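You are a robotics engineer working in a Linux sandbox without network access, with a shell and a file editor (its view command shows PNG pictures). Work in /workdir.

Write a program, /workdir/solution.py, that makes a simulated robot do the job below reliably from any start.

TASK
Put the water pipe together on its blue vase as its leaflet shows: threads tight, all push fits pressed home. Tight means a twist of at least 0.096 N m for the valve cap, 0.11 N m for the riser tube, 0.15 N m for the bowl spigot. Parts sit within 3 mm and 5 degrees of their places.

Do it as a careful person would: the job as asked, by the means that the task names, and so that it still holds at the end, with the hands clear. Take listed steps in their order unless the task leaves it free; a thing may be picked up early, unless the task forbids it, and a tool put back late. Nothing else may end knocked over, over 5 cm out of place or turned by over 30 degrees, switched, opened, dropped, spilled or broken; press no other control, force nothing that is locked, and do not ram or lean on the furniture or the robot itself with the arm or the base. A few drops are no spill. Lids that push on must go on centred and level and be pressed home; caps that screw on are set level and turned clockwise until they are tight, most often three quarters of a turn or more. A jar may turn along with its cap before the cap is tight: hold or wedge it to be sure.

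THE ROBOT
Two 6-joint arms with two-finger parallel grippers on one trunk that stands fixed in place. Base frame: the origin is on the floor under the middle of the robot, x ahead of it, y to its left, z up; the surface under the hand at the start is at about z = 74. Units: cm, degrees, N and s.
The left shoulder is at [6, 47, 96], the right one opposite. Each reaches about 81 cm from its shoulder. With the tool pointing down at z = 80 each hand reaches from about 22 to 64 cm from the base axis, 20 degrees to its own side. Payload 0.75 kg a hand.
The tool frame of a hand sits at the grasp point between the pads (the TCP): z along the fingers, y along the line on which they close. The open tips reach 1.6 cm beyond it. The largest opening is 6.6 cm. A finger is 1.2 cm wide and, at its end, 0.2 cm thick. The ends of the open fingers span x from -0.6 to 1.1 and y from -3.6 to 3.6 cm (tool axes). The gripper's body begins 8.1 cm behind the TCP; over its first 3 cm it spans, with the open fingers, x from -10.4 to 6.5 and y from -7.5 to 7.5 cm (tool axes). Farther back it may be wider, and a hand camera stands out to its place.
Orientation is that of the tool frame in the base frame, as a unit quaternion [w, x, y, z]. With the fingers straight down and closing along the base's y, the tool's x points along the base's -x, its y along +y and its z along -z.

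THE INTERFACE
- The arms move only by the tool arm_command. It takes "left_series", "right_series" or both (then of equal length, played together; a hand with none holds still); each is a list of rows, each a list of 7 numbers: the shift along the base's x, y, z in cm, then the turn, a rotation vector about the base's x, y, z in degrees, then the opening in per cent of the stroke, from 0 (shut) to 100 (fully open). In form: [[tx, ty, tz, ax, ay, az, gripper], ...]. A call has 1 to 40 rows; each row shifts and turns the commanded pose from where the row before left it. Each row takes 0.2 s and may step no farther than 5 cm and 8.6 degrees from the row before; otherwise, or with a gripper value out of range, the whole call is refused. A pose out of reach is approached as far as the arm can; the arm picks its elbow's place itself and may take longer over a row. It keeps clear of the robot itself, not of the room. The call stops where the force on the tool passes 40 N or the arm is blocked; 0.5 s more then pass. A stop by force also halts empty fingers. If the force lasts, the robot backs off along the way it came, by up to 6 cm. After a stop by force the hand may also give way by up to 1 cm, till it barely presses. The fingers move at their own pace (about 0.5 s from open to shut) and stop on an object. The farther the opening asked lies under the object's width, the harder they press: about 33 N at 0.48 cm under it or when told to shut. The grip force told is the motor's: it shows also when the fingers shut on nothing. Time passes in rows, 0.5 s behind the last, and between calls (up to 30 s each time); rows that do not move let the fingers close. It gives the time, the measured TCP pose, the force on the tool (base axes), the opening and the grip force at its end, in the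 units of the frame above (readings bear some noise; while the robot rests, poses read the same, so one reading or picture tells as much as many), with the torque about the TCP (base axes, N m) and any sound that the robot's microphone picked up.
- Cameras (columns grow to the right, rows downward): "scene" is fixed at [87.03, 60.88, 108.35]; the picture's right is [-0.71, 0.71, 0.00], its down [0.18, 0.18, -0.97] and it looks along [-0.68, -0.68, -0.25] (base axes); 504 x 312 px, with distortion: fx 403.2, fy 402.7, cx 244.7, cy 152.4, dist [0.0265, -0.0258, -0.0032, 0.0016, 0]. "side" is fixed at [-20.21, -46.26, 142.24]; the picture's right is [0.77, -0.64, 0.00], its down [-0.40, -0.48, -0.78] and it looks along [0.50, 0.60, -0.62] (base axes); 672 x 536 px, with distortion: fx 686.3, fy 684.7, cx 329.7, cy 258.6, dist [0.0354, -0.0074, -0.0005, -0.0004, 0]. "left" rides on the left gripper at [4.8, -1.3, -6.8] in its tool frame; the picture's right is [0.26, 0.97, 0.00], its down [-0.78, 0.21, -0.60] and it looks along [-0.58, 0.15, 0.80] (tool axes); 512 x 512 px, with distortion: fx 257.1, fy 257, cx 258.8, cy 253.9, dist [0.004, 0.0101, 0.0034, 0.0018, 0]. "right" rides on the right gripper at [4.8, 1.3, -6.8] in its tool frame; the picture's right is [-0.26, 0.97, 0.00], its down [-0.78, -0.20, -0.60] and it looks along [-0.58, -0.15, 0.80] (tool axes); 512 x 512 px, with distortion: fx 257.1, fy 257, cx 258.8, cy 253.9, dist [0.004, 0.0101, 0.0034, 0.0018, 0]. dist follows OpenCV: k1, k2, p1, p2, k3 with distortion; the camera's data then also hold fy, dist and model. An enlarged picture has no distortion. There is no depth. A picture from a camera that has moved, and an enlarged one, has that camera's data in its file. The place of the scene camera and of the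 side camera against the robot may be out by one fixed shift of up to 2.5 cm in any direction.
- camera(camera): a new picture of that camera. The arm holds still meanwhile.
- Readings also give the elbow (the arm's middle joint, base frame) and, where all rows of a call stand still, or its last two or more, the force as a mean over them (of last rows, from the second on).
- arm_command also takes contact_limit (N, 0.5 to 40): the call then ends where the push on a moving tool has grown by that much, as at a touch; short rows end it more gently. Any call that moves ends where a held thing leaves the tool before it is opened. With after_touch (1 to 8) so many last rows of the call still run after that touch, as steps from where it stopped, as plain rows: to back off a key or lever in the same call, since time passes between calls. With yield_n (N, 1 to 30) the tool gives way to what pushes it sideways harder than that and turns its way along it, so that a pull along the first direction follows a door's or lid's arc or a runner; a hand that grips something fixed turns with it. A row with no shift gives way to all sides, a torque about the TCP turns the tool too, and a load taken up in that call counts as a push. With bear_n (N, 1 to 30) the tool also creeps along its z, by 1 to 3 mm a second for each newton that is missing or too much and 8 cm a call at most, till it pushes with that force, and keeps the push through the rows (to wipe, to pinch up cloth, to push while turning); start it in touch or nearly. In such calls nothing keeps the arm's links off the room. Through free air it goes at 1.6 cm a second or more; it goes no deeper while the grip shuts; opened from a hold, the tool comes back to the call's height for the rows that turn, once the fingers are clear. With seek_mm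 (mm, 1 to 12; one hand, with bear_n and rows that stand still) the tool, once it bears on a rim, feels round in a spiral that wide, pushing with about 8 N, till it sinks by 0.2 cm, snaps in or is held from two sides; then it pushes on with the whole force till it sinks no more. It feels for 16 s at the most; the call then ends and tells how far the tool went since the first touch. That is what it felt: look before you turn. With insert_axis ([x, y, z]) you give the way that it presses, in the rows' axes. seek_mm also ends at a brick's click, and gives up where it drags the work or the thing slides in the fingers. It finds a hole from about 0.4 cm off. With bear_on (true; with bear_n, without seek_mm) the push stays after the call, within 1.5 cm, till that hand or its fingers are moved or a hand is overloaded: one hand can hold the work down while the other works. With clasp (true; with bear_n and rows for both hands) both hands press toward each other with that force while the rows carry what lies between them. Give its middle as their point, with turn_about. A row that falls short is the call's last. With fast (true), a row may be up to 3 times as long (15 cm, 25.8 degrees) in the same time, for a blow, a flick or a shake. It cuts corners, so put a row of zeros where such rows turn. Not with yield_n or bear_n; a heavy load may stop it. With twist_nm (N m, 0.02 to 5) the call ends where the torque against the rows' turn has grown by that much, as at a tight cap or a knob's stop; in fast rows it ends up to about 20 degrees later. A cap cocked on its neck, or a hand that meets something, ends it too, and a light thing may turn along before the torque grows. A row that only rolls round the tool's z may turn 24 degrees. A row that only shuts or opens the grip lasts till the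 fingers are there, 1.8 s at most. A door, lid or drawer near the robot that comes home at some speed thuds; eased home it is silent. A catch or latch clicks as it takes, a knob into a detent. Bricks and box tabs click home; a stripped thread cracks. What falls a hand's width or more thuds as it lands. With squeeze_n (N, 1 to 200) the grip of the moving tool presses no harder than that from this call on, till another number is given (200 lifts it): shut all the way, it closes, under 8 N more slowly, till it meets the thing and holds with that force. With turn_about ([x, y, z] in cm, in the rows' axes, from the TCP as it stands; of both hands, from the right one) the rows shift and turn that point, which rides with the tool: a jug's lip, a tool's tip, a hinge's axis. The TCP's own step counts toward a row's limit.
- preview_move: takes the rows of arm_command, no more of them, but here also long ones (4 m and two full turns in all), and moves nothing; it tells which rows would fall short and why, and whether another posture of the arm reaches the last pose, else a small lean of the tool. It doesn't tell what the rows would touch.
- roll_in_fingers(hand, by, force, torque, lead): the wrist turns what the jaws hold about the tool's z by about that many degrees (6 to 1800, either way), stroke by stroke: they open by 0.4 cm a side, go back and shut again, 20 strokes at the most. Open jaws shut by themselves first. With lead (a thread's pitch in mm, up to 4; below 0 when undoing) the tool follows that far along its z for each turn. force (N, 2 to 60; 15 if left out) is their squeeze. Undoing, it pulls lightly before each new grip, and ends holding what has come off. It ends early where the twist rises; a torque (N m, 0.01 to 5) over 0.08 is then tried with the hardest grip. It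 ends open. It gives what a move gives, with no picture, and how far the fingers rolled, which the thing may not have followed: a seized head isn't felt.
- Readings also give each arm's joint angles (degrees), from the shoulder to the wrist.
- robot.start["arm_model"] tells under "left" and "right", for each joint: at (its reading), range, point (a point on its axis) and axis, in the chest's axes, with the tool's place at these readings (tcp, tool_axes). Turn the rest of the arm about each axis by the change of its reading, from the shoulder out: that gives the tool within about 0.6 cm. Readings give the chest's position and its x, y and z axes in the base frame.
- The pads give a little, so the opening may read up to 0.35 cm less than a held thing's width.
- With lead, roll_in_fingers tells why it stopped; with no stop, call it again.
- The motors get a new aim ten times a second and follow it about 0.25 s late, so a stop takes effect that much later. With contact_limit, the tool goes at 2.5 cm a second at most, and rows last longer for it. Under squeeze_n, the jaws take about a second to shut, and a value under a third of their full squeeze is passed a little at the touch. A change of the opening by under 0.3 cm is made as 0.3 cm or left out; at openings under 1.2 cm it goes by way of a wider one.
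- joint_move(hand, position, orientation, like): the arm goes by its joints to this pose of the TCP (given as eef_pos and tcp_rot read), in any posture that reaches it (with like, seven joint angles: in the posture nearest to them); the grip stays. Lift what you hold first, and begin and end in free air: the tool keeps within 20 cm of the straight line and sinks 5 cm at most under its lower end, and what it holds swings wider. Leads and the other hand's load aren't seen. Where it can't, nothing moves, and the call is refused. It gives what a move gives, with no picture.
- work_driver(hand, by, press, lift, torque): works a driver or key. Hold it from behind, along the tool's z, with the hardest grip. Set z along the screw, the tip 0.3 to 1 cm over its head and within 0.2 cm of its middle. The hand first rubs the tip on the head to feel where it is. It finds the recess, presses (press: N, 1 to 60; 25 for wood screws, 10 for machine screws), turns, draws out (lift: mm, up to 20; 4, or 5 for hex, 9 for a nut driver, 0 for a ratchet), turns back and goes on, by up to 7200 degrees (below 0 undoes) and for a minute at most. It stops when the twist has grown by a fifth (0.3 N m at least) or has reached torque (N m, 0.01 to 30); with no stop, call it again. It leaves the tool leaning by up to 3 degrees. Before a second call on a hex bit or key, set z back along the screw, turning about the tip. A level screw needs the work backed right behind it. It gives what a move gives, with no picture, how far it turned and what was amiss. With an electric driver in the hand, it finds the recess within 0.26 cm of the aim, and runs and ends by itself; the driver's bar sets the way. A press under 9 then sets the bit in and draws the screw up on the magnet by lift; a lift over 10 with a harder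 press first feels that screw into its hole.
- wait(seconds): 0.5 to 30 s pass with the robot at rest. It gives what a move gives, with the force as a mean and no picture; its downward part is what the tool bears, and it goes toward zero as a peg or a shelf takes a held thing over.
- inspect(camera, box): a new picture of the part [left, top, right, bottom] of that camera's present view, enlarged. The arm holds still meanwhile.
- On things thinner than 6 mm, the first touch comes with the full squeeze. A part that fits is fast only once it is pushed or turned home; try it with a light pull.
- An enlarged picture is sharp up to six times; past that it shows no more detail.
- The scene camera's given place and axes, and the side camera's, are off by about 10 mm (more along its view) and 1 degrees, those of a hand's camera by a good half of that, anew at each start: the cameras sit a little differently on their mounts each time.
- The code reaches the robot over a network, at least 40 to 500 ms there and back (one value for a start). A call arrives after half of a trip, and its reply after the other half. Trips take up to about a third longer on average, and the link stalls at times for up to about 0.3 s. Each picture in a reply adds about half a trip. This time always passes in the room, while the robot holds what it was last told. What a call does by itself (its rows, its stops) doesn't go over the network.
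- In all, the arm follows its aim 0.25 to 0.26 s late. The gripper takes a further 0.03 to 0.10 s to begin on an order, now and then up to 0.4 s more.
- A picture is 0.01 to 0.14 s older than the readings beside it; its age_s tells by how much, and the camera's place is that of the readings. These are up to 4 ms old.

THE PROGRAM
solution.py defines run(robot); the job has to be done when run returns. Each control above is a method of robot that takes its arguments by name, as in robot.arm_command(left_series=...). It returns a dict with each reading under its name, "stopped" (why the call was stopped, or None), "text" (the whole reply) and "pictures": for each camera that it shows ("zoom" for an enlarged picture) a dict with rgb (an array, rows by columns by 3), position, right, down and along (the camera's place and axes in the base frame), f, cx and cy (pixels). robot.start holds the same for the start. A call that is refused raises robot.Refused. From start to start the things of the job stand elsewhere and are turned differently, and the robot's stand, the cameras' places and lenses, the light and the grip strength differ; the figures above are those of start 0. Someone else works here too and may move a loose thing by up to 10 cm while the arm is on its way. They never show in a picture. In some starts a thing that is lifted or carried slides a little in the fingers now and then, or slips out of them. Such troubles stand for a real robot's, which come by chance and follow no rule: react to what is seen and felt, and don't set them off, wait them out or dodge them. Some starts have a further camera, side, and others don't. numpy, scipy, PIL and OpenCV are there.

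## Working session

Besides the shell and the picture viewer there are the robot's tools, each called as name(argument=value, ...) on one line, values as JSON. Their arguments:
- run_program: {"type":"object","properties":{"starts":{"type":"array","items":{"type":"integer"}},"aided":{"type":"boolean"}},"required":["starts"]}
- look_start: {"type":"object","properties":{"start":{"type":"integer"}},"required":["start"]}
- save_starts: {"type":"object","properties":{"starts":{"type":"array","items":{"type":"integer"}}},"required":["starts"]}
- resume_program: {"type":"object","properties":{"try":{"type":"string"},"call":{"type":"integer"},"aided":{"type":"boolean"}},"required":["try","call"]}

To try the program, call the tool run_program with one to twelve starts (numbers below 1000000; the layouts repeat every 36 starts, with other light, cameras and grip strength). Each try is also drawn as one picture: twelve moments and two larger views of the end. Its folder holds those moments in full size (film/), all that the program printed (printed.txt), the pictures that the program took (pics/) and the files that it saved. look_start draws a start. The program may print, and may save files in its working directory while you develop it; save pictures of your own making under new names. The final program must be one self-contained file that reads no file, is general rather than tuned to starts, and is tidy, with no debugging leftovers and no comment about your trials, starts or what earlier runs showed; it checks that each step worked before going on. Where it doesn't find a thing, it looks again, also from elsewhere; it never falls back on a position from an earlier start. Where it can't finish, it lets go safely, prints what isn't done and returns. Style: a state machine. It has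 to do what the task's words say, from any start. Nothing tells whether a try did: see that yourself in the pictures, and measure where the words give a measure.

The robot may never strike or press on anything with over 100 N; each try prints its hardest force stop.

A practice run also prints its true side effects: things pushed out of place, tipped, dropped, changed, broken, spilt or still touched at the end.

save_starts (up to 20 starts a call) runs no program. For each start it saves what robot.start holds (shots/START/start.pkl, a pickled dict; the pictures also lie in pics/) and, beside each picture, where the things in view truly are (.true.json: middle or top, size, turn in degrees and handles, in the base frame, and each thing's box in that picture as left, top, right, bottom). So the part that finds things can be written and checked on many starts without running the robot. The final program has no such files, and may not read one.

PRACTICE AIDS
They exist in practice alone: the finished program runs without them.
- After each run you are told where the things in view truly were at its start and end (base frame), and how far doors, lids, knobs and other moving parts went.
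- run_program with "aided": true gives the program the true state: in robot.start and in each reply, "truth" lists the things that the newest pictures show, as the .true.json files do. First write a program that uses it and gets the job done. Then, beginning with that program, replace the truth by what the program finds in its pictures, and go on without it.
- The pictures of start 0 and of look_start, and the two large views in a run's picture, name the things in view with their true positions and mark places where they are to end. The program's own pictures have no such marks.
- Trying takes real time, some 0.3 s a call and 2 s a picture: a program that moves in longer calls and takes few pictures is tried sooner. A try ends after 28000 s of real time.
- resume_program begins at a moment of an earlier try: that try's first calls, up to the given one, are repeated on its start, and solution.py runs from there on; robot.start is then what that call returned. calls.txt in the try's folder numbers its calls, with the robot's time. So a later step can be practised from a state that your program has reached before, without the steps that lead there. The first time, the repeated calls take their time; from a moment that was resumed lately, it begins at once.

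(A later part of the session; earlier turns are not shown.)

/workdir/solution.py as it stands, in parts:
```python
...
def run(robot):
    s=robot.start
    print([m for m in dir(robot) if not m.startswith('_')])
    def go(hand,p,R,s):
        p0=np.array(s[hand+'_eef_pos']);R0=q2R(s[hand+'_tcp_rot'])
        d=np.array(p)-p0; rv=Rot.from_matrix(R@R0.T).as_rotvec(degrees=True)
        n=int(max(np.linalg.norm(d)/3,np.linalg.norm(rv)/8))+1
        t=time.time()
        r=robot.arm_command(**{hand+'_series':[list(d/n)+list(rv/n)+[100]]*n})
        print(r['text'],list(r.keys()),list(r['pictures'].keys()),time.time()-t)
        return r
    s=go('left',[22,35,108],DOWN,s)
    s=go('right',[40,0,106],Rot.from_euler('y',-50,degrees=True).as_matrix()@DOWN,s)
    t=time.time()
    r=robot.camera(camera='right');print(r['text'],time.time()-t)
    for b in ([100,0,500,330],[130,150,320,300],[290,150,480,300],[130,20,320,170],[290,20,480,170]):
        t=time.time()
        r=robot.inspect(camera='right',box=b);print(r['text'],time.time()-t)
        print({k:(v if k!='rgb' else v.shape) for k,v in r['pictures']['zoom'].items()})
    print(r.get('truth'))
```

run_program(starts=[0], aided=true)

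```text
start 0: the program ran to its end; ended at 7 s after 8 calls; force stops 0; side effects: none; picture: runs/004_start0/film.png
truly, at the start (base frame, cm): water pipe vase middle [49.4, 4.5, 79.2], turned 179.0 degrees; valve ball middle [38.5, 20.5, 76.8], turned -90.0 degrees; brass collar middle [50.8, 15.8, 75.3], turned -3.0 degrees; green stem bead middle [22.6, -15.4, 75.5], turned 27.0 degrees; coal dish middle [48.0, -20.4, 74.8], turned -86.0 degrees; coal lid middle [27.4, -26.0, 75.6], turned 111.0 degrees; large white seal middle [23.0, 21.6, 75.2], turned 116.0 degrees; water pipe hub middle [34.6, 3.4, 76.6], turned 83.0 degrees; valve cap middle [25.0, 13.7, 75.0], turned 55.0 degrees; small black seal middle [53.9, 22.8, 74.9], turned -12.0 degrees; hose spigot middle [26.8, 2.8, 74.9], turned 163.0 degrees; riser tube middle [46.7, 30.1, 75.0], turned 163.0 degrees; bowl spigot middle [35.3, -6.7, 75.4], turned -5.0 degrees; orange bowl seal middle [28.2, -7.3, 75.0], turned 17.0 degrees; clay pipe head middle [30.3, -16.6, 76.6], turned -99.0 degrees; water pipe leaflet middle [68.0, 2.5, 87.3], turned -93.0 degrees
truly, at the end (base frame, cm): water pipe vase middle [49.4, 4.5, 79.2], turned 179.0 degrees; valve ball middle [38.5, 20.5, 76.8], turned -90.0 degrees; brass collar middle [50.8, 15.8, 75.3], turned -3.0 degrees; green stem bead middle [22.6, -15.4, 75.5], turned 27.0 degrees; coal dish middle [48.0, -20.4, 74.8], turned -86.0 degrees; coal lid middle [27.4, -26.0, 75.6], turned 111.0 degrees; large white seal middle [23.0, 21.6, 75.2], turned 116.0 degrees; water pipe hub middle [34.6, 3.4, 76.6], turned 83.0 degrees; valve cap middle [25.0, 13.7, 75.0], turned 55.0 degrees; small black seal middle [53.9, 22.8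, 74.9], turned -12.0 degrees; hose spigot middle [26.8, 2.8, 74.9], turned 163.0 degrees; riser tube middle [46.7, 30.1, 75.0], turned 163.0 degrees; bowl spigot middle [35.3, -6.7, 75.4], turned -5.0 degrees; orange bowl seal middle [28.2, -7.3, 75.0], turned 17.0 degrees; clay pipe head middle [30.3, -16.6, 76.6], turned -99.0 degrees; dome stud middle [23.1, 46.6, 76.8], turned -90.0 degrees
 0.067, 'rgb': (512, 512, 3)}
2.73 times; it has an f, cx and cy of its own 0.8018908500671387
{'position': array([ 31.53,   1.08, 106.31]), 'right': array([0.1585, 0.9706, 0.1815]), 'down': array([ 0.0539, -0.1921,  0.9799]), 'along': array([ 0.9859, -0.1456, -0.0827]), 'f': 701.3, 'cx': -83.8, 'cy': 688.7, 'age_s': 0.07, 'rgb': (512, 512, 3)}
[{'name': 'water pipe vase', 'centre': [49.4, 4.5, 79.2], 'size': [12.2, 12.2, 10.5], 'yaw': 179.0, 'tilt': 0, 'foot_top_z': [74.0, 84.5]}, {'name': 'valve ball', 'centre': [38.5, 20.5, 76.8], 'size': [1.2, 1.2, 1.2], 'yaw': -90.0, 'tilt': 0, 'foot_top_z': [76.2, 77.4]}, {'name': 'brass collar', 'centre': [50.8, 15.8, 75.3], 'size': [3.6, 3.6, 2.6], 'yaw': -3.0, 'tilt': 0, 'foot_top_z': [74.0, 76.6]}, {'name': 'green stem bead', 'centre': [22.6, -15.4, 75.5], 'size': [3.9, 3.9, 3.0], 'yaw': 27.0, 'tilt': 0, 'foot_top_z': [74.0, 77.0]}, {'name': 'coal dish', 'centre': [48.0, -20.4, 74.8], 'size': [12.0, 12.0, 1.6], 'yaw': -86.0, 'tilt': 0, 'foot_top_z': [74.0, 75.6]}, {'name': 'coal lid', 'centre': [27.4, -26.0, 75.6], 'size': [5.6, 5.6, 3.3], 'yaw': 111.0, 'tilt': 0, 'foot_top_z': [74.0, 77.3]}, {'name': 'large white seal', 'centre': [23.0, 21.6, 75.2], 'size': [5.3, 5.3, 2.5], 'yaw': 116.0, 'tilt': 0, 'foot_top_z': [74.0, 76.5]}, {'name': 'water pipe hub', 'centre': [34.6, 3.4, 76.6], 'size': [10.8, 5.2, 12.1], 'yaw': 83.0, 'tilt': 90, 'foot_top_z':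 [73.2, 80.0]}, {'name': 'valve cap', 'centre': [25.0, 13.7, 75.0], 'size': [2.6, 2.6, 2.0], 'yaw': 55.0, 'tilt': 0, 'foot_top_z': [74.0, 76.0]}, {'name': 'small black seal', 'centre': [53.9, 22.8, 74.9], 'size': [2.3, 2.3, 1.8], 'yaw': -12.0, 'tilt': 0, 'foot_top_z': [74.0, 75.8]}, {'name': 'hose spigot', 'centre': [26.8, 2.8, 74.9], 'size': [1.9, 1.9, 4.1], 'yaw': 163.0, 'tilt': 90, 'foot_top_z': [74.0, 75.9]}, {'name': 'riser tube', 'centre': [46.7, 30.1, 75.0], 'size': [2.8, 2.8, 8.4], 'yaw': 163.0, 'tilt': 99, 'foot_top_z': [72.8, 77.2]}, {'name': 'bowl spigot', 'centre': [35.3, -6.7, 75.4], 'size': [2.7, 2.7, 2.8], 'yaw': -5.0, 'tilt': 0, 'foot_top_z': [74.0, 76.8]}, {'name': 'orange bowl seal', 'centre': [28.2, -7.3, 75.0], 'size': [3.2, 3.2, 2.0], 'yaw': 17.0, 'tilt': 0, 'foot_top_z': [74.0, 76.0]}, {'name': 'clay pipe head', 'centre': [30.3, -16.6, 76.6], 'size': [5.4, 5.4, 5.2], 'yaw': -99.0, 'tilt': 0, 'foot_top_z': [74.0, 79.2]}, {'name': 'dome stud', 'centre': [23.1, 46.6, 76.8], 'size': [1.8, 1.8, 4.8], 'yaw': -90.0, 'tilt': 0, 'foot_top_z': [74.4, 79.2]}]
```

```bash
cd /workdir; ls -R runs/004_start0; head -c 5000 runs/004_start0/printed.txt; cat runs/004_start0/calls.txt
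```

```text
runs/004_start0:
calls.txt
film
film.png
pics
printed.txt
solution.py

runs/004_start0/film:
00_0s.png
01_0s.png
02_0s.png
03_5s.png
04_5s.png
05_5s.png
06_5s.png
07_5s.png
08_5s.png
09_7s.png
10_7s.png
11_7s.png

runs/004_start0/pics:
000_left.json
000_left.png
000_right.json
000_right.png
000_scene.json
000_scene.png
000_side.json
000_side.png
003_right.json
003_right.png
004_zoom.json
004_zoom.png
006_zoom.json
006_zoom.png
007_zoom.json
007_zoom.png
008_zoom.json
008_zoom.png
009_zoom.json
009_zoom.png
['Refused', 'start']
time: 2.3
left_eef_pos: [21.98, 34.83, 108.91]
left_tcp_rot: [0.004, -0.002, 1.0, -0.004]
left_force: [1.6, -2.6, 2.9]
left_wrist_torque: [0.01, -0.08, 0.09]
left_width: 6.6
left_grip_force: 0.1
left_joint angles: [37.0, -30.0, 0.0, 112.5, 0.2, 96.9, 37.2]
left_elbow: [-1.89, 52.91, 125.0]
right_eef_pos: [33.4, -11.36, 100.85]
right_tcp_rot: [-0.005, -0.002, 1.0, -0.008]
right_force: [2.3, 3.8, 1.9]
right_wrist_torque: [-0.02, 0.07, 0.04]
right_width: 6.6
right_grip_force: 0.1
right_joint angles: [52.5, 19.0, 0.0, 74.0, -0.1, 88.1, 52.2]
right_elbow: [15.41, -34.8, 122.4]
left joints allow a turn about the tool's z of: [210.0, -130.0]
chest position: [0.01, -0.01, 96.0]
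chest axes: [[1.0, 0.0, 0.0], [0.0, 1.0, 0.0], [0.0, 0.0, 1.0]] ['stopped', 'text', 'time', 'left_eef_pos', 'left_tcp_rot', 'left_force', 'left_wrist_torque', 'left_width', 'left_grip_force', 'left_joint angles', 'left_elbow', 'right_eef_pos', 'right_tcp_rot', 'right_force', 'right_wrist_torque', 'right_width', 'right_grip_force', 'right_joint angles', 'right_elbow', "left joints allow a turn about the tool's z of", 'chest position', 'chest axes', 'truth', 'pictures'] [] 1.1377456188201904
time: 4.5
left_eef_pos: [21.93, 34.94, 108.9]
left_tcp_rot: [0.003, -0.001, 1.0, -0.004]
left_force: [1.3, -3.3, 2.5]
left_wrist_torque: [0.01, -0.1, 0.13]
left_width: 6.6
left_grip_force: 0.0
left_joint angles: [36.9, -30.2, 0.0, 112.6, 0.2, 97.0, 37.0]
left_elbow: [-2.01, 52.98, 124.9]
right_eef_pos: [39.73, -0.25, 105.49]
right_tcp_rot: [0.415, -0.007, 0.91, -0.005]
right_force: [-3.7, -9.6, -1.7]
right_wrist_torque: [-0.09, 0.09, -0.04]
right_width: 6.6
right_grip_force: 0.0
right_joint angles: [68.3, 30.6, 0.0, 59.7, -47.0, 73.7, 74.6]
right_elbow: [13.59, -28.09, 118.82]
right joints allow a turn about the tool's z of: [100.0, -250.0]
chest position: [0.01, -0.01, 96.0]
chest axes: [[1.0, 0.0, 0.0], [0.0, 1.0, 0.0], [0.0, 0.0, 1.0]] ['stopped', 'text', 'time', 'left_eef_pos', 'left_tcp_rot', 'left_force', 'left_wrist_torque', 'left_width', 'left_grip_force', 'left_joint angles', 'left_elbow', 'right_eef_pos', 'right_tcp_rot', 'right_force', 'right_wrist_torque', 'right_width', 'right_grip_force', 'right_joint angles', 'right_elbow', "right joints allow a turn about the tool's z of", 'chest position', 'chest axes', 'truth', 'pictures'] [] 1.0878024101257324
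taken 1.1700687408447266
1.29 times; it has an f, cx and cy of its own 0.9326696395874023
{'position': array([ 31.53,   1.05, 106.28]), 'right': array([0.1587, 0.9707, 0.1806]), 'down': array([ 0.0543, -0.1912,  0.98  ]), 'along': array([ 0.9858, -0.1458, -0.083 ]), 'f': 332.2, 'cx': 205.3, 'cy': 331.1, 'age_s': 0.065, 'rgb': (512, 512, 3)}
2.69 times; it has an f, cx and cy of its own 1.0717759132385254
{'position': array([ 31.53,   1.06, 106.29]), 'right': array([0.1586, 0.9707, 0.1808]), 'down': array([ 0.0542, -0.1914,  0.98  ]), 'along': array([ 0.9859, -0.1457, -0.083 ]), 'f': 691.8, 'cx': 347.4, 'cy': 334.4, 'age_s': 0.075, 'rgb': (512, 512, 3)}
2.73 times; it has an f, cx and cy of its own 1.1260302066802979
{'position': array([ 31.53,   1.06, 106.3 ]), 'right': array([0.1586, 0.9706, 0.181 ]), 'down': array([ 0.0541, -0.1917,  0.9799]), 'along': array([ 0.9859, -0.1457, -0.0829]), 'f': 702.2, 'cx': -85.0, 'cy': 335.4, 'age_s': 0.071, 'rgb': (512, 512, 3)}
2.69 times; it has an f, cx and cy of its own 0.8150866031646729
{'position': array([ 31.53,   1.07, 106.3 ]), 'right': array([0.1585, 0.9706, 0.1813]), 'down': array([ 0.054 , -0.1919,  0.9799]), 'along': array([ 0.9859, -0.1456, -0.0828]), 'f': 691.8, 'cx': 347.4, 'cy': 683.6, 'age_s': 0.067, 'rgb': (512, 512, 3)}
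2.73 times; it has an f, cx and cy of its own 0.8018908500671387
{'position': array([ 31.53,   1.08, 106.31]), 'right': array([0.1585, 0.9706, 0.1815]), 'down': array([ 0.0539, -0.1921,  0.9799]), 'along': array([ 0.9859, -0.1456, -0.0827]), 'f': 701.3, 'cx': -83.8, 'cy': 688.7, 'age_s': 0.07, 'rgb': (512, 512, 3)}
[{'name': 'water pipe vase', 'centre': [49.4, 4.5, 79.2], 'size': [12.2, 12.2, 10.5], 'yaw': 179.0, 'tilt': 0, 'foot_top_z': [74.0, 84.5]}, {'name': 'valve ball', 'centre': [38.5, 20.5, 76.8], 'size': [1.2, 1.2, 1.2], 'yaw': -90.0, 'tilt': 0, 'foot_top_z': [76.2, 77.4]}, {'name': 'brass collar', 'centre': [50.8, 15.8, 75.3], 'size': [3.6, 3.6, 2.6], 'yaw': -3.0, 'tilt': 0, 'foot_top_z': [74.0, 76.6]}, {'name': 'green stem bead', 'centre': [22.6, -15.4, 75.5], 'size': [3.9, 3.9, 3.0], 'yaw': 27.0, 'tilt': 0, 'foot_top_z': [74.0, 77.0]}, {'name': 'coal dish', 'centre': [48.0, -20.4, 74.8], 'size': [12.0, 12.0, 1.6], 'yaw': -86.0, 'tilt': 0, 'foot_top_z': [74.0, 75.6]}, {'name': 'coal lid', 'centre': [27.4, -26.0, 75.6], 'size': [5.6, 5.6, 3.3], 'yaw': 111.0, 'tilt': 0, 'foot_top_z': [74.0, 77.3]}, {'name': 'large white seal', 'centre': [23.0, 21.6, 75.2], 'size': [5.3, 5.3, 2.5], 'yaw': 116.0, 'tilt': 0, 'foot_top_z': [74.0, 76.5]}, {'name': 'water pipe hub', 'centre': [34.6, 3.4, 76.6], 'size': [1 2.3 s arm_command
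2 4.5 s arm_command
3 4.8 s camera
4 5.2 s inspect
5 5.6 s inspect
6 6.0 s inspect
7 6.5 s inspect
8 6.9 s inspect
```

View /workdir/runs/004_start0/film.png

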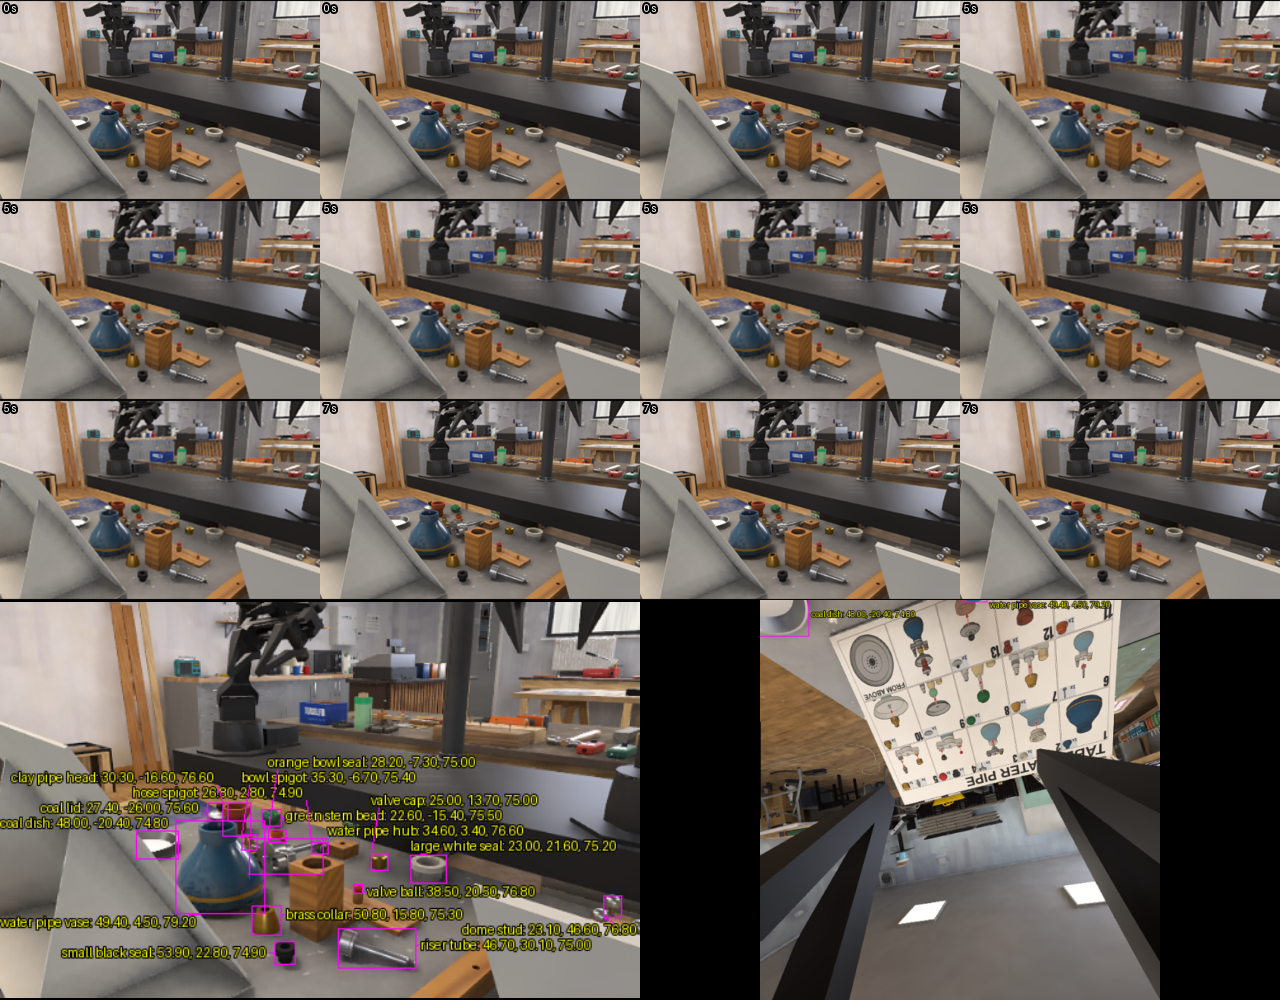

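```bash
cd /workdir; python3 - <<'E'
import re
s=open('solution.py').read()
i=s.index("    t=time.time()\n    r=robot.camera")
s=s[:i]+'''    for y in (0,85,170):
        for x in (90,210,330):
            robot.inspect(camera='right',box=[x,y,x+130,y+130])
'''
s=s.replace("-50,deg","-42,deg").replace("[40,0,106]","[41,3,112]")
open('solution.py','w').write(s)
E
python3 - <<'E'
from PIL import Image
import os
os.chdir('/workdir')
W=Image.new('RGB',(1024,1024))
for i,s in enumerate([8,9,6,7]):
    W.paste(Image.open(f'runs/004_start0/pics/00{s}_zoom.png'),(i%2*512,i//2*512))
W.rotate(180).save('pics/m1.png')
E
```

```text
(no output)
```

View /workdir/pics/m1.png

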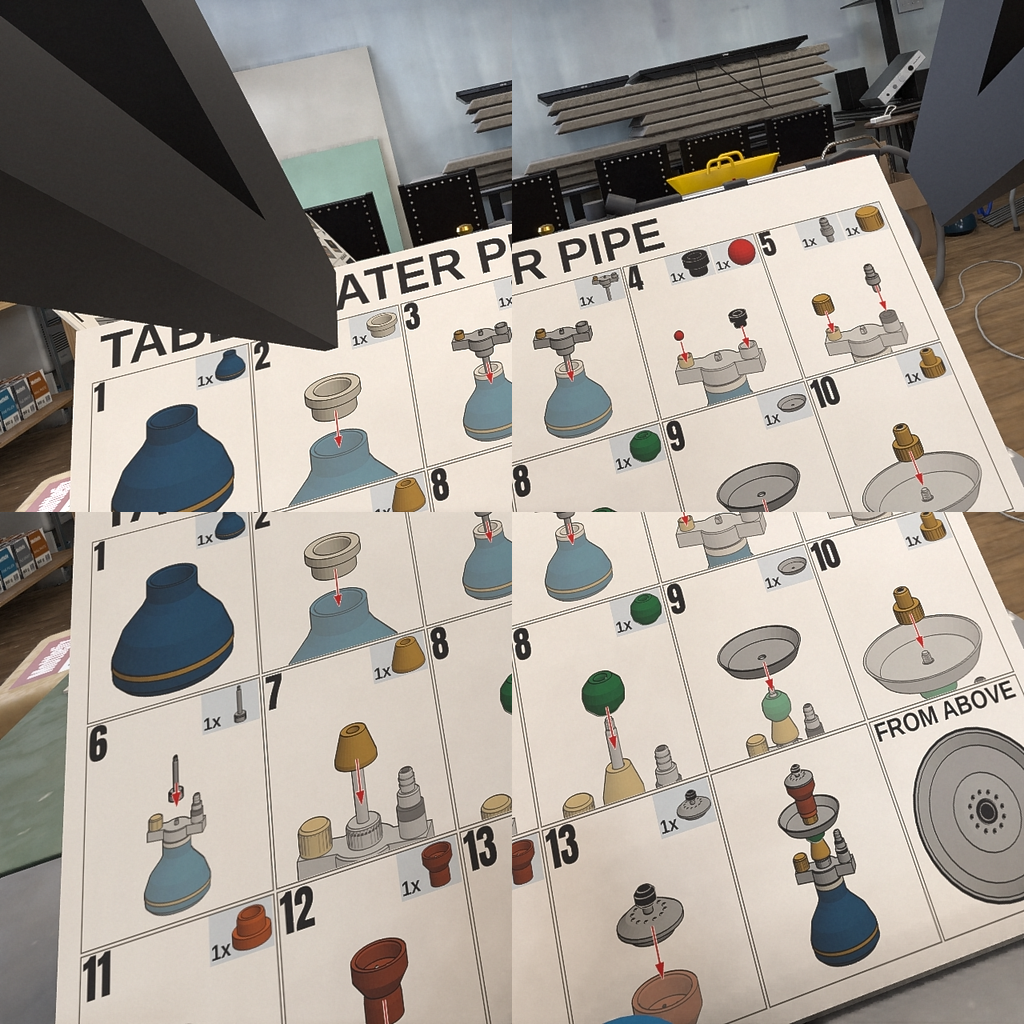

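run_program(starts=[0], aided=true)

```text
start 0: the program ran to its end; ended at 8 s after 11 calls; force stops 0; side effects: none; picture: runs/005_start0/film.png
truly, at the start (base frame, cm): water pipe vase middle [49.4, 4.5, 79.2], turned 179.0 degrees; valve ball middle [38.5, 20.5, 76.8], turned -90.0 degrees; brass collar middle [50.8, 15.8, 75.3], turned -3.0 degrees; green stem bead middle [22.6, -15.4, 75.5], turned 27.0 degrees; coal dish middle [48.0, -20.4, 74.8], turned -86.0 degrees; coal lid middle [27.4, -26.0, 75.6], turned 111.0 degrees; large white seal middle [23.0, 21.6, 75.2], turned 116.0 degrees; water pipe hub middle [34.6, 3.4, 76.6], turned 83.0 degrees; valve cap middle [25.0, 13.7, 75.0], turned 55.0 degrees; small black seal middle [53.9, 22.8, 74.9], turned -12.0 degrees; hose spigot middle [26.8, 2.8, 74.9], turned 163.0 degrees; riser tube middle [46.7, 30.1, 75.0], turned 163.0 degrees; bowl spigot middle [35.3, -6.7, 75.4], turned -5.0 degrees; orange bowl seal middle [28.2, -7.3, 75.0], turned 17.0 degrees; clay pipe head middle [30.3, -16.6, 76.6], turned -99.0 degrees; water pipe leaflet middle [68.0, 2.5, 87.3], turned -93.0 degrees
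truly, at the end (base frame, cm): water pipe vase middle [49.4, 4.5, 79.2], turned 179.0 degrees; valve ball middle [38.5, 20.5, 76.8], turned -90.0 degrees; brass collar middle [50.8, 15.8, 75.3], turned -3.0 degrees; green stem bead middle [22.6, -15.4, 75.5], turned 27.0 degrees; coal dish middle [48.0, -20.4, 74.8], turned -86.0 degrees; coal lid middle [27.4, -26.0, 75.6], turned 111.0 degrees; large white seal middle [23.0, 21.6, 75.2], turned 116.0 degrees; water pipe hub middle [34.6, 3.4, 76.6], turned 83.0 degrees; valve cap middle [25.0, 13.7, 75.0], turned 55.0 degrees; small black seal middle [53.9, 22.8, 74.9], turned -12.0 degrees; hose spigot middle [26.8, 2.8, 74.9], turned 163.0 degrees; riser tube middle [46.7, 30.1, 75.0], turned 163.0 degrees; bowl spigot middle [35.3, -6.7, 75.4], turned -5.0 degrees; orange bowl seal middle [28.2, -7.3, 75.0], turned 17.0 degrees; clay pipe head middle [30.3, -16.6, 76.6], turned -99.0 degrees; dome stud middle [23.1, 46.6, 76.8], turned -90.0 degrees
08.91]
left_tcp_rot: [0.004, -0.002, 1.0, -0.004]
left_force: [1.6, -2.6, 2.9]
left_wrist_torque: [0.01, -0.08, 0.09]
left_width: 6.6
left_grip_force: 0.1
left_joint angles: [37.0, -30.0, 0.0, 112.5, 0.2, 96.9, 37.2]
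left_elbow: [-1.89, 52.91, 125.0]
right_eef_pos: [33.4, -11.36, 100.85]
right_tcp_rot: [-0.005, -0.002, 1.0, -0.008]
right_force: [2.3, 3.8, 1.9]
right_wrist_torque: [-0.02, 0.07, 0.04]
right_width: 6.6
right_grip_force: 0.1
right_joint angles: [52.5, 19.0, 0.0, 74.0, -0.1, 88.1, 52.2]
right_elbow: [15.41, -34.8, 122.4]
left joints allow a turn about the tool's z of: [210.0, -130.0]
chest position: [0.01, -0.01, 96.0]
chest axes: [[1.0, 0.0, 0.0], [0.0, 1.0, 0.0], [0.0, 0.0, 1.0]] ['stopped', 'text', 'time', 'left_eef_pos', 'left_tcp_rot', 'left_force', 'left_wrist_torque', 'left_width', 'left_grip_force', 'left_joint angles', 'left_elbow', 'right_eef_pos', 'right_tcp_rot', 'right_force', 'right_wrist_torque', 'right_width', 'right_grip_force', 'right_joint angles', 'right_elbow', "left joints allow a turn about the tool's z of", 'chest position', 'chest axes', 'truth', 'pictures'] [] 1.1941626071929932
time: 4.4
left_eef_pos: [21.93, 34.94, 108.9]
left_tcp_rot: [0.003, -0.001, 1.0, -0.004]
left_force: [1.3, -3.2, 2.5]
left_wrist_torque: [0.0, -0.09, 0.13]
left_width: 6.6
left_grip_force: 0.0
left_joint angles: [36.9, -30.2, 0.0, 112.6, 0.3, 97.0, 37.0]
left_elbow: [-2.01, 52.98, 124.9]
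right_eef_pos: [39.7, 0.34, 109.48]
right_tcp_rot: [0.289, -0.004, 0.957, -0.003]
right_force: [-2.2, -5.0, -0.4]
right_wrist_torque: [0.09, 0.01, 0.0]
right_width: 6.6
right_grip_force: 0.0
right_joint angles: [64.4, 47.2, 0.0, 14.6, -30.6, 100.7, 53.5]
right_elbow: [17.19, -23.49, 112.02]
right hand out of reach, approached as far as the arm can: row 6 (row 6: the arm is stretched; short by 0.9 cm and 2.0 degrees)
right joints allow a turn about the tool's z of: [120.0, -230.0]
chest position: [0.01, -0.01, 96.0]
chest axes: [[1.0, 0.0, 0.0], [0.0, 1.0, 0.0], [0.0, 0.0, 1.0]] ['stopped', 'text', 'time', 'left_eef_pos', 'left_tcp_rot', 'left_force', 'left_wrist_torque', 'left_width', 'left_grip_force', 'left_joint angles', 'left_elbow', 'right_eef_pos', 'right_tcp_rot', 'right_force', 'right_wrist_torque', 'right_width', 'right_grip_force', 'right_joint angles', 'right_elbow', 'right hand out of reach, approached as far as the arm can', "right joints allow a turn about the tool's z of", 'chest position', 'chest axes', 'truth', 'pictures'] [] 1.125168800354004
```

```bash
cd /workdir; cat > dev/mont.py <<'E'
import sys
from PIL import Image, ImageDraw
# usage: mont.py out cols size [r] files...
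out,cols,size=sys.argv[1],int(sys.argv[2]),int(sys.argv[3]); fs=sys.argv[4:]
rot=fs[0]=='r'
if rot: fs=fs[1:]
ims=[Image.open(f).convert('RGB') for f in fs]
h=max(int(size*im.height/im.width) for im in ims); h=min(h,size)
W=Image.new('RGB',(cols*size,-(-len(fs)//cols)*h))
for i,(f,im) in enumerate(zip(fs,ims)):
    k=min(size/im.width,h/im.height); im=im.resize((int(im.width*k),int(im.height*k)),Image.LANCZOS)
    if rot: im=im.rotate(180)
    ImageDraw.Draw(im).text((2,2),f.split('/')[-1],fill=(255,255,0))
    W.paste(im,(i%cols*size,i//cols*h))
W.save(out)
E
python3 dev/mont.py pics/m2.png 3 512 r $(ls -r runs/005_start0/pics/*zoom.png)
```

```text
(no output)
```

View /workdir/pics/m2.png

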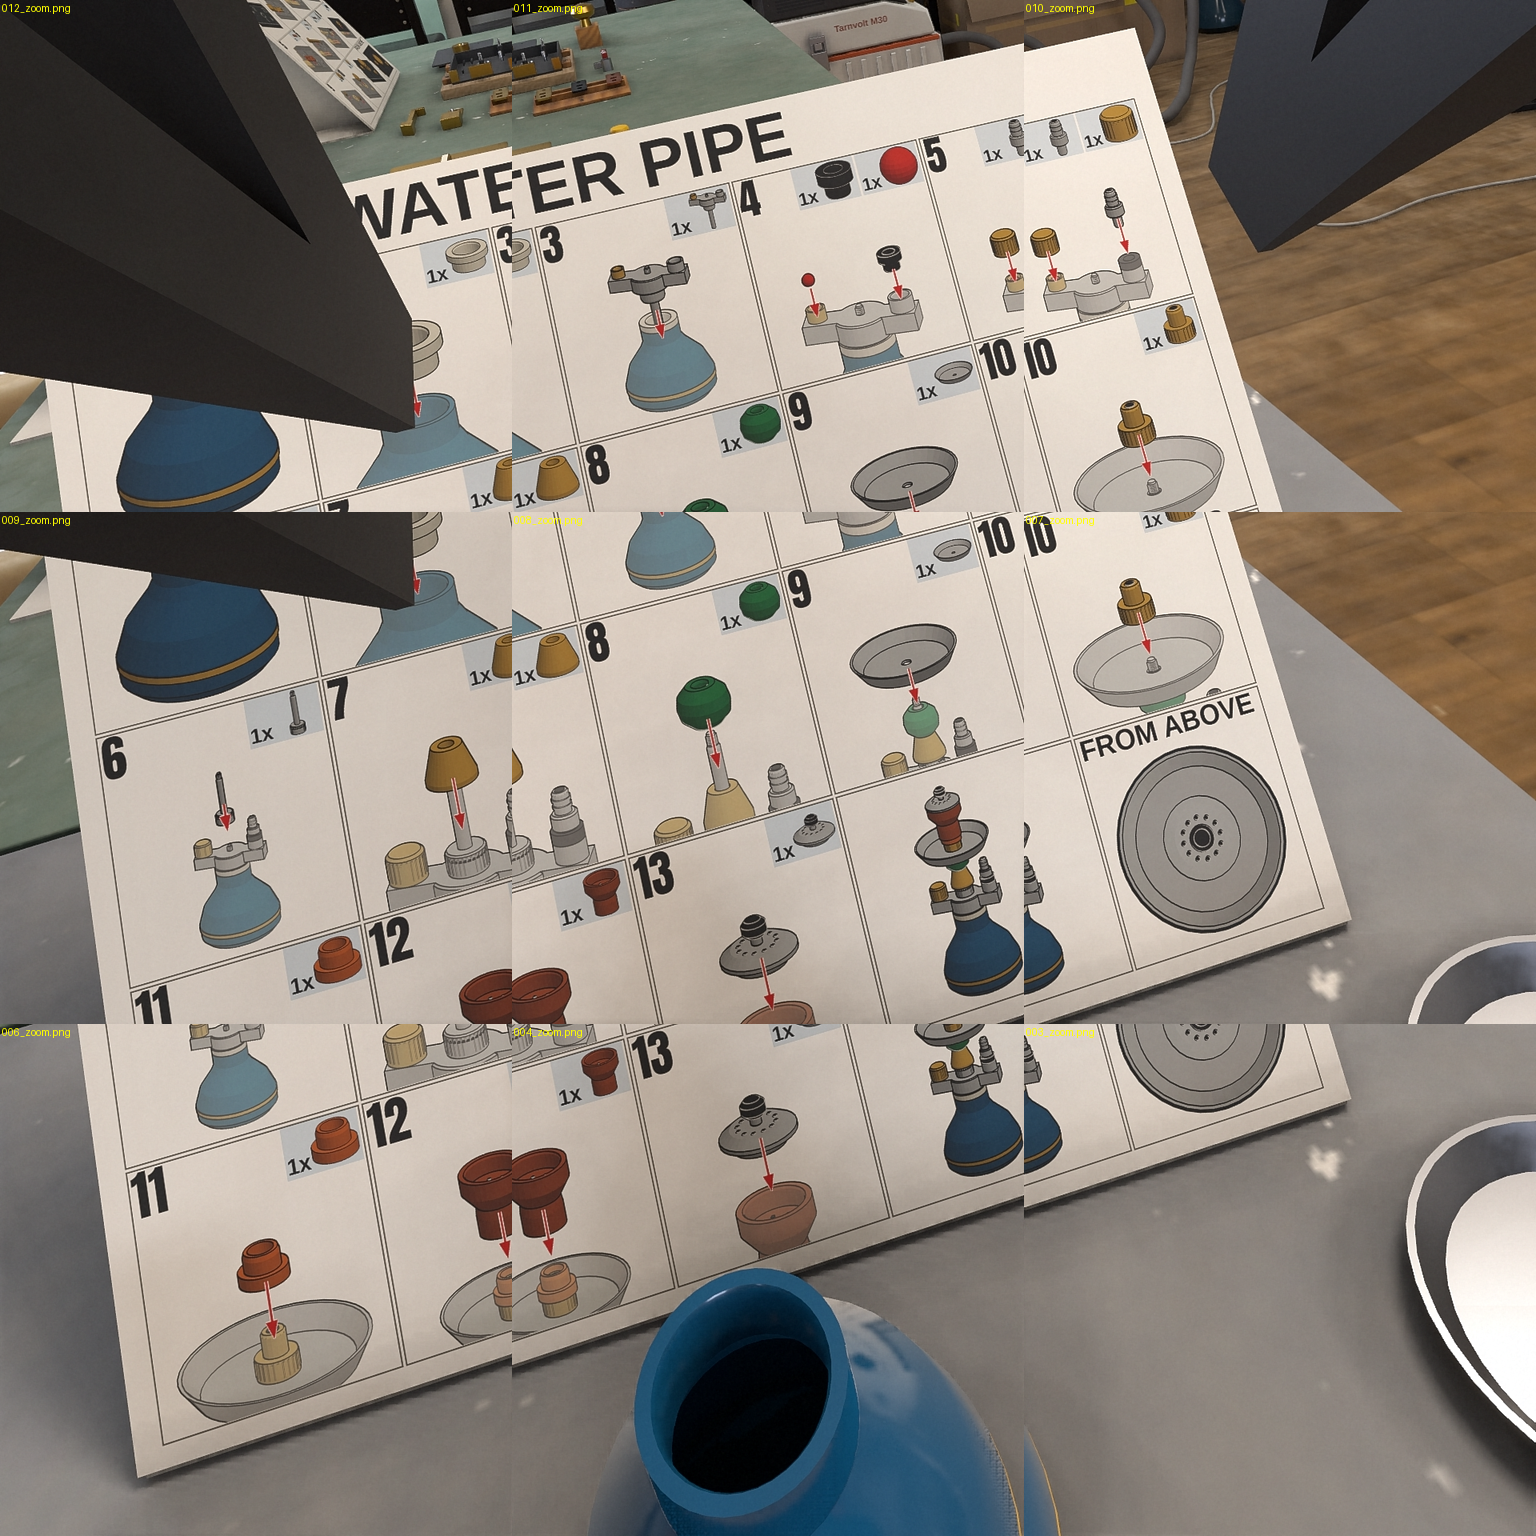

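```bash
cd /workdir
python3 - <<'E'
import json,glob,pickle
import numpy as np
for s in range(36):
    d={}
    for f in glob.glob(f'shots/{s}/pics/*.true.json'):
        for t in json.load(open(f))['things']: d[t['name']]=t
    st=pickle.load(open(f'shots/{s}/start.pkl','rb'))
    o=[]
    for n,(z,t) in {'bowl spigot':(75.4,[0]),'riser tube':(75.0,[98,99]),'water pipe hub':(76.6,[90]),'hose spigot':(74.9,[90]),'valve ball':(76.8,[0])}.items():
        if abs(d[n]['centre'][2]-z)>.11 or d[n]['tilt'] not in t: o.append((n,d[n]['centre'],d[n]['tilt']))
    P=st['pictures']
    print(s,list(P),P['scene']['position'],P['side']['position'] if 'side' in P else '',P['left']['f'],P['left']['rgb'].shape,st['chest position'],st['arm_model']['left']['point'][1],o)
E
```

```text
0 ['scene', 'right', 'left', 'side'] [ 87.03  60.88 108.35] [-20.21 -46.26 142.24] 257.1 (512, 512, 3) [0.01, -0.01, 96.0] [6.0, 47.0, 0.0] []
1 ['scene', 'right', 'left', 'side'] [ 10.31  74.91 117.87] [ 83.79 -27.95 160.81] 257.1 (512, 512, 3) [0.01, -0.0, 96.02] [6.0, 47.0, 0.0] []
2 ['scene', 'right', 'left', 'side'] [ -1.68 114.99 138.3 ] [ 98.89  25.57 145.9 ] 257.1 (512, 512, 3) [0.0, 0.0, 96.0] [6.0, 47.0, 0.0] []
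3 ['scene', 'right', 'left', 'side'] [  9.35 -90.78 123.3 ] [107.52 -29.96 149.04] 257.1 (512, 512, 3) [0.02, -0.0, 96.01] [6.0, 47.0, 0.0] []
4 ['scene', 'right', 'left', 'side'] [  5.9   70.16 120.59] [ 85.36  11.45 156.22] 257.1 (512, 512, 3) [-0.0, 0.01, 96.03] [6.0, 47.0, 0.0] []
5 ['scene', 'right', 'left', 'side'] [ 25.   -75.   122.62] [ 88.08   5.08 160.45] 257.1 (512, 512, 3) [-0.0, -0.0, 96.0] [6.0, 47.0, 0.0] []
6 ['scene', 'right', 'left', 'side'] [ 30.23 -91.31 104.61] [ 85.42  -5.58 159.  ] 257.1 (512, 512, 3) [-0.01, -0.01, 96.0] [6.0, 47.0, 0.0] []
7 ['scene', 'right', 'left', 'side'] [ 23.21 -81.   109.12] [ 93.63 -19.01 149.41] 257.1 (512, 512, 3) [0.02, 0.0, 96.0] [6.0, 47.0, 0.0] []
8 ['scene', 'right', 'left', 'side'] [  5.91  71.47 120.68] [ 93.57 -38.17 155.28] 257.1 (512, 512, 3) [0.01, 0.01, 95.99] [6.0, 47.0, 0.0] []
9 ['scene', 'right', 'left', 'side'] [ 23.12 -92.17 120.32] [ 86.89  27.33 151.68] 257.1 (512, 512, 3) [-0.01, 0.01, 95.99] [6.0, 47.0, 0.0] []
10 ['scene', 'right', 'left', 'side'] [ 31.05  77.64 126.95] [ 41.31 -58.47 148.81] 257.1 (512, 512, 3) [0.01, -0.01, 96.01] [6.0, 47.0, 0.0] []
11 ['scene', 'right', 'left', 'side'] [ 21.79  78.92 119.38] [ -4.89 -35.33 161.89] 257.1 (512, 512, 3) [0.0, -0.0, 96.01] [6.0, 47.0, 0.0] []
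12 ['scene', 'right', 'left', 'side'] [   9.06 -107.55  132.72] [ 25.75  70.04 136.95] 257.1 (512, 512, 3) [0.02, -0.0, 96.0] [6.0, 47.0, 0.0] [('hose spigot', [44.6, 10.9, 75.7], 90)]
13 ['scene', 'right', 'left', 'side'] [ 15.56 -82.59 119.77] [ 74.91  38.27 138.12] 257.1 (512, 512, 3) [-0.02, -0.0, 96.0] [6.0, 47.0, 0.0] []
14 ['scene', 'right', 'left', 'side'] [  2.33 -69.8  126.25] [ 79.99 -25.74 154.26] 257.1 (512, 512, 3) [-0.02, 0.0, 95.99] [6.0, 47.0, 0.0] []
15 ['scene', 'right', 'left', 'side'] [ 28.56  82.21 109.18] [ 82.49  36.95 153.94] 257.1 (512, 512, 3) [-0.01, -0.0, 96.01] [6.0, 47.0, 0.0] []
16 ['scene', 'right', 'left', 'side'] [ 14.41  75.14 107.52] [ 15.85  86.13 166.  ] 257.1 (512, 512, 3) [0.01, -0.0, 96.0] [6.0, 47.0, 0.0] []
17 ['scene', 'right', 'left', 'side'] [  -0.79 -102.07  136.44] [  0.9   94.54 148.93] 257.1 (512, 512, 3) [-0.01, 0.01, 96.0] [6.0, 47.0, 0.0] []
18 ['scene', 'right', 'left', 'side'] [ 30.2  -78.13 115.34] [ 17.16  62.04 148.38] 257.1 (512, 512, 3) [-0.0, -0.0, 95.97] [6.0, 47.0, 0.0] []
19 ['scene', 'right', 'left', 'side'] [  4.69  67.85 119.89] [ 64.51 -56.99 151.87] 257.1 (512, 512, 3) [-0.01, -0.01, 96.01] [6.0, 47.0, 0.0] []
20 ['scene', 'right', 'left', 'side'] [ 29.23  70.26 123.21] [ 93.79  20.57 145.77] 257.1 (512, 512, 3) [-0.01, -0.01, 95.98] [6.0, 47.0, 0.0] [('bowl spigot', [49.2, 16.8, 75.2], 108)]
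21 ['scene', 'right', 'left', 'side'] [  5.46 -86.99 122.54] [ 84.56   7.54 156.58] 257.1 (512, 512, 3) [-0.02, -0.01, 95.99] [6.0, 47.0, 0.0] []
22 ['scene', 'right', 'left', 'side'] [ 16.1   92.87 117.19] [ 85.77 -10.86 163.51] 257.1 (512, 512, 3) [-0.0, -0.02, 96.0] [6.0, 47.0, 0.0] []
23 ['scene', 'right', 'left', 'side'] [  18.46 -108.43  127.9 ] [  4.3   94.86 152.51] 257.1 (512, 512, 3) [0.01, 0.01, 96.0] [6.0, 47.0, 0.0] []
24 ['scene', 'right', 'left', 'side'] [ 32.31 -90.9  119.13] [-23.37  45.19 134.94] 257.1 (512, 512, 3) [-0.01, -0.01, 96.0] [6.0, 47.0, 0.0] []
25 ['scene', 'right', 'left', 'side'] [  6.18  75.75 119.45] [ 19.89 -74.97 139.52] 257.1 (512, 512, 3) [-0.01, 0.01, 96.01] [6.0, 47.0, 0.0] []
26 ['scene', 'right', 'left', 'side'] [ 24.64 -77.92 107.12] [101.83 -32.43 185.46] 257.1 (512, 512, 3) [0.01, -0.0, 96.0] [6.0, 47.0, 0.0] []
27 ['scene', 'right', 'left', 'side'] [ 37.77  72.49 125.81] [100.   -10.66 151.39] 257.1 (512, 512, 3) [0.0, -0.01, 96.0] [6.0, 47.0, 0.0] [('hose spigot', [50.3, 4.4, 75.7], 90)]
28 ['scene', 'right', 'left', 'side'] [ 19.69 -71.38 108.4 ] [105.61  76.15 147.92] 257.1 (512, 512, 3) [0.0, 0.01, 96.0] [6.0, 47.0, 0.0] [('water pipe hub', [46.5, 25.5, 80.3], 0)]
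29 ['scene', 'right', 'left', 'side'] [   3.08 -104.53  116.22] [ 22.68  74.14 134.54] 257.1 (512, 512, 3) [0.01, 0.0, 96.01] [6.0, 47.0, 0.0] [('bowl spigot', [49.5, 11.5, 75.7], 19), ('riser tube', [66.0, 18.9, 78.2], 0)]
30 ['scene', 'right', 'left', 'side'] [  8.45 -66.55 120.33] [ 81.59  55.37 188.16] 257.1 (512, 512, 3) [0.01, 0.01, 96.0] [6.0, 47.0, 0.0] [('valve ball', [43.5, 20.5, 76.8], 10)]
31 ['scene', 'right', 'left', 'side'] [ 16.02 -71.63 123.02] [ 77.95 -20.8  157.52] 257.1 (512, 512, 3) [0.01, -0.01, 96.0] [6.0, 47.0, 0.0] []
32 ['scene', 'right', 'left', 'side'] [ 31.95 -71.1  120.71] [ 84.39 -11.12 155.14] 257.1 (512, 512, 3) [0.0, 0.01, 96.01] [6.0, 47.0, 0.0] [('water pipe hub', [46.5, 20.5, 80.3], 0)]
33 ['scene', 'right', 'left', 'side'] [  4.48 -75.11 120.7 ] [  4.56  98.68 152.01] 257.1 (512, 512, 3) [-0.01, 0.02, 96.0] [6.0, 47.0, 0.0] []
34 ['scene', 'right', 'left', 'side'] [-21.87  47.42 124.41] [ 25.84 -80.67 138.54] 257.1 (512, 512, 3) [0.01, -0.01, 95.99] [6.0, 47.0, 0.0] [('riser tube', [37.6, 13.6, 75.3], 103)]
35 ['scene', 'right', 'left', 'side'] [ 25.35  81.69 115.73] [ -3.64 133.81 172.35] 257.1 (512, 512, 3) [-0.01, 0.01, 96.01] [6.0, 47.0, 0.0] []
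```

```bash
cd /workdir; python3 dev/mont.py pics/m0.png 3 672 $(for s in 12 20 27 28 29 34; do echo shots/$s/pics/000_side.png; done)
```

```text
(no output)
```

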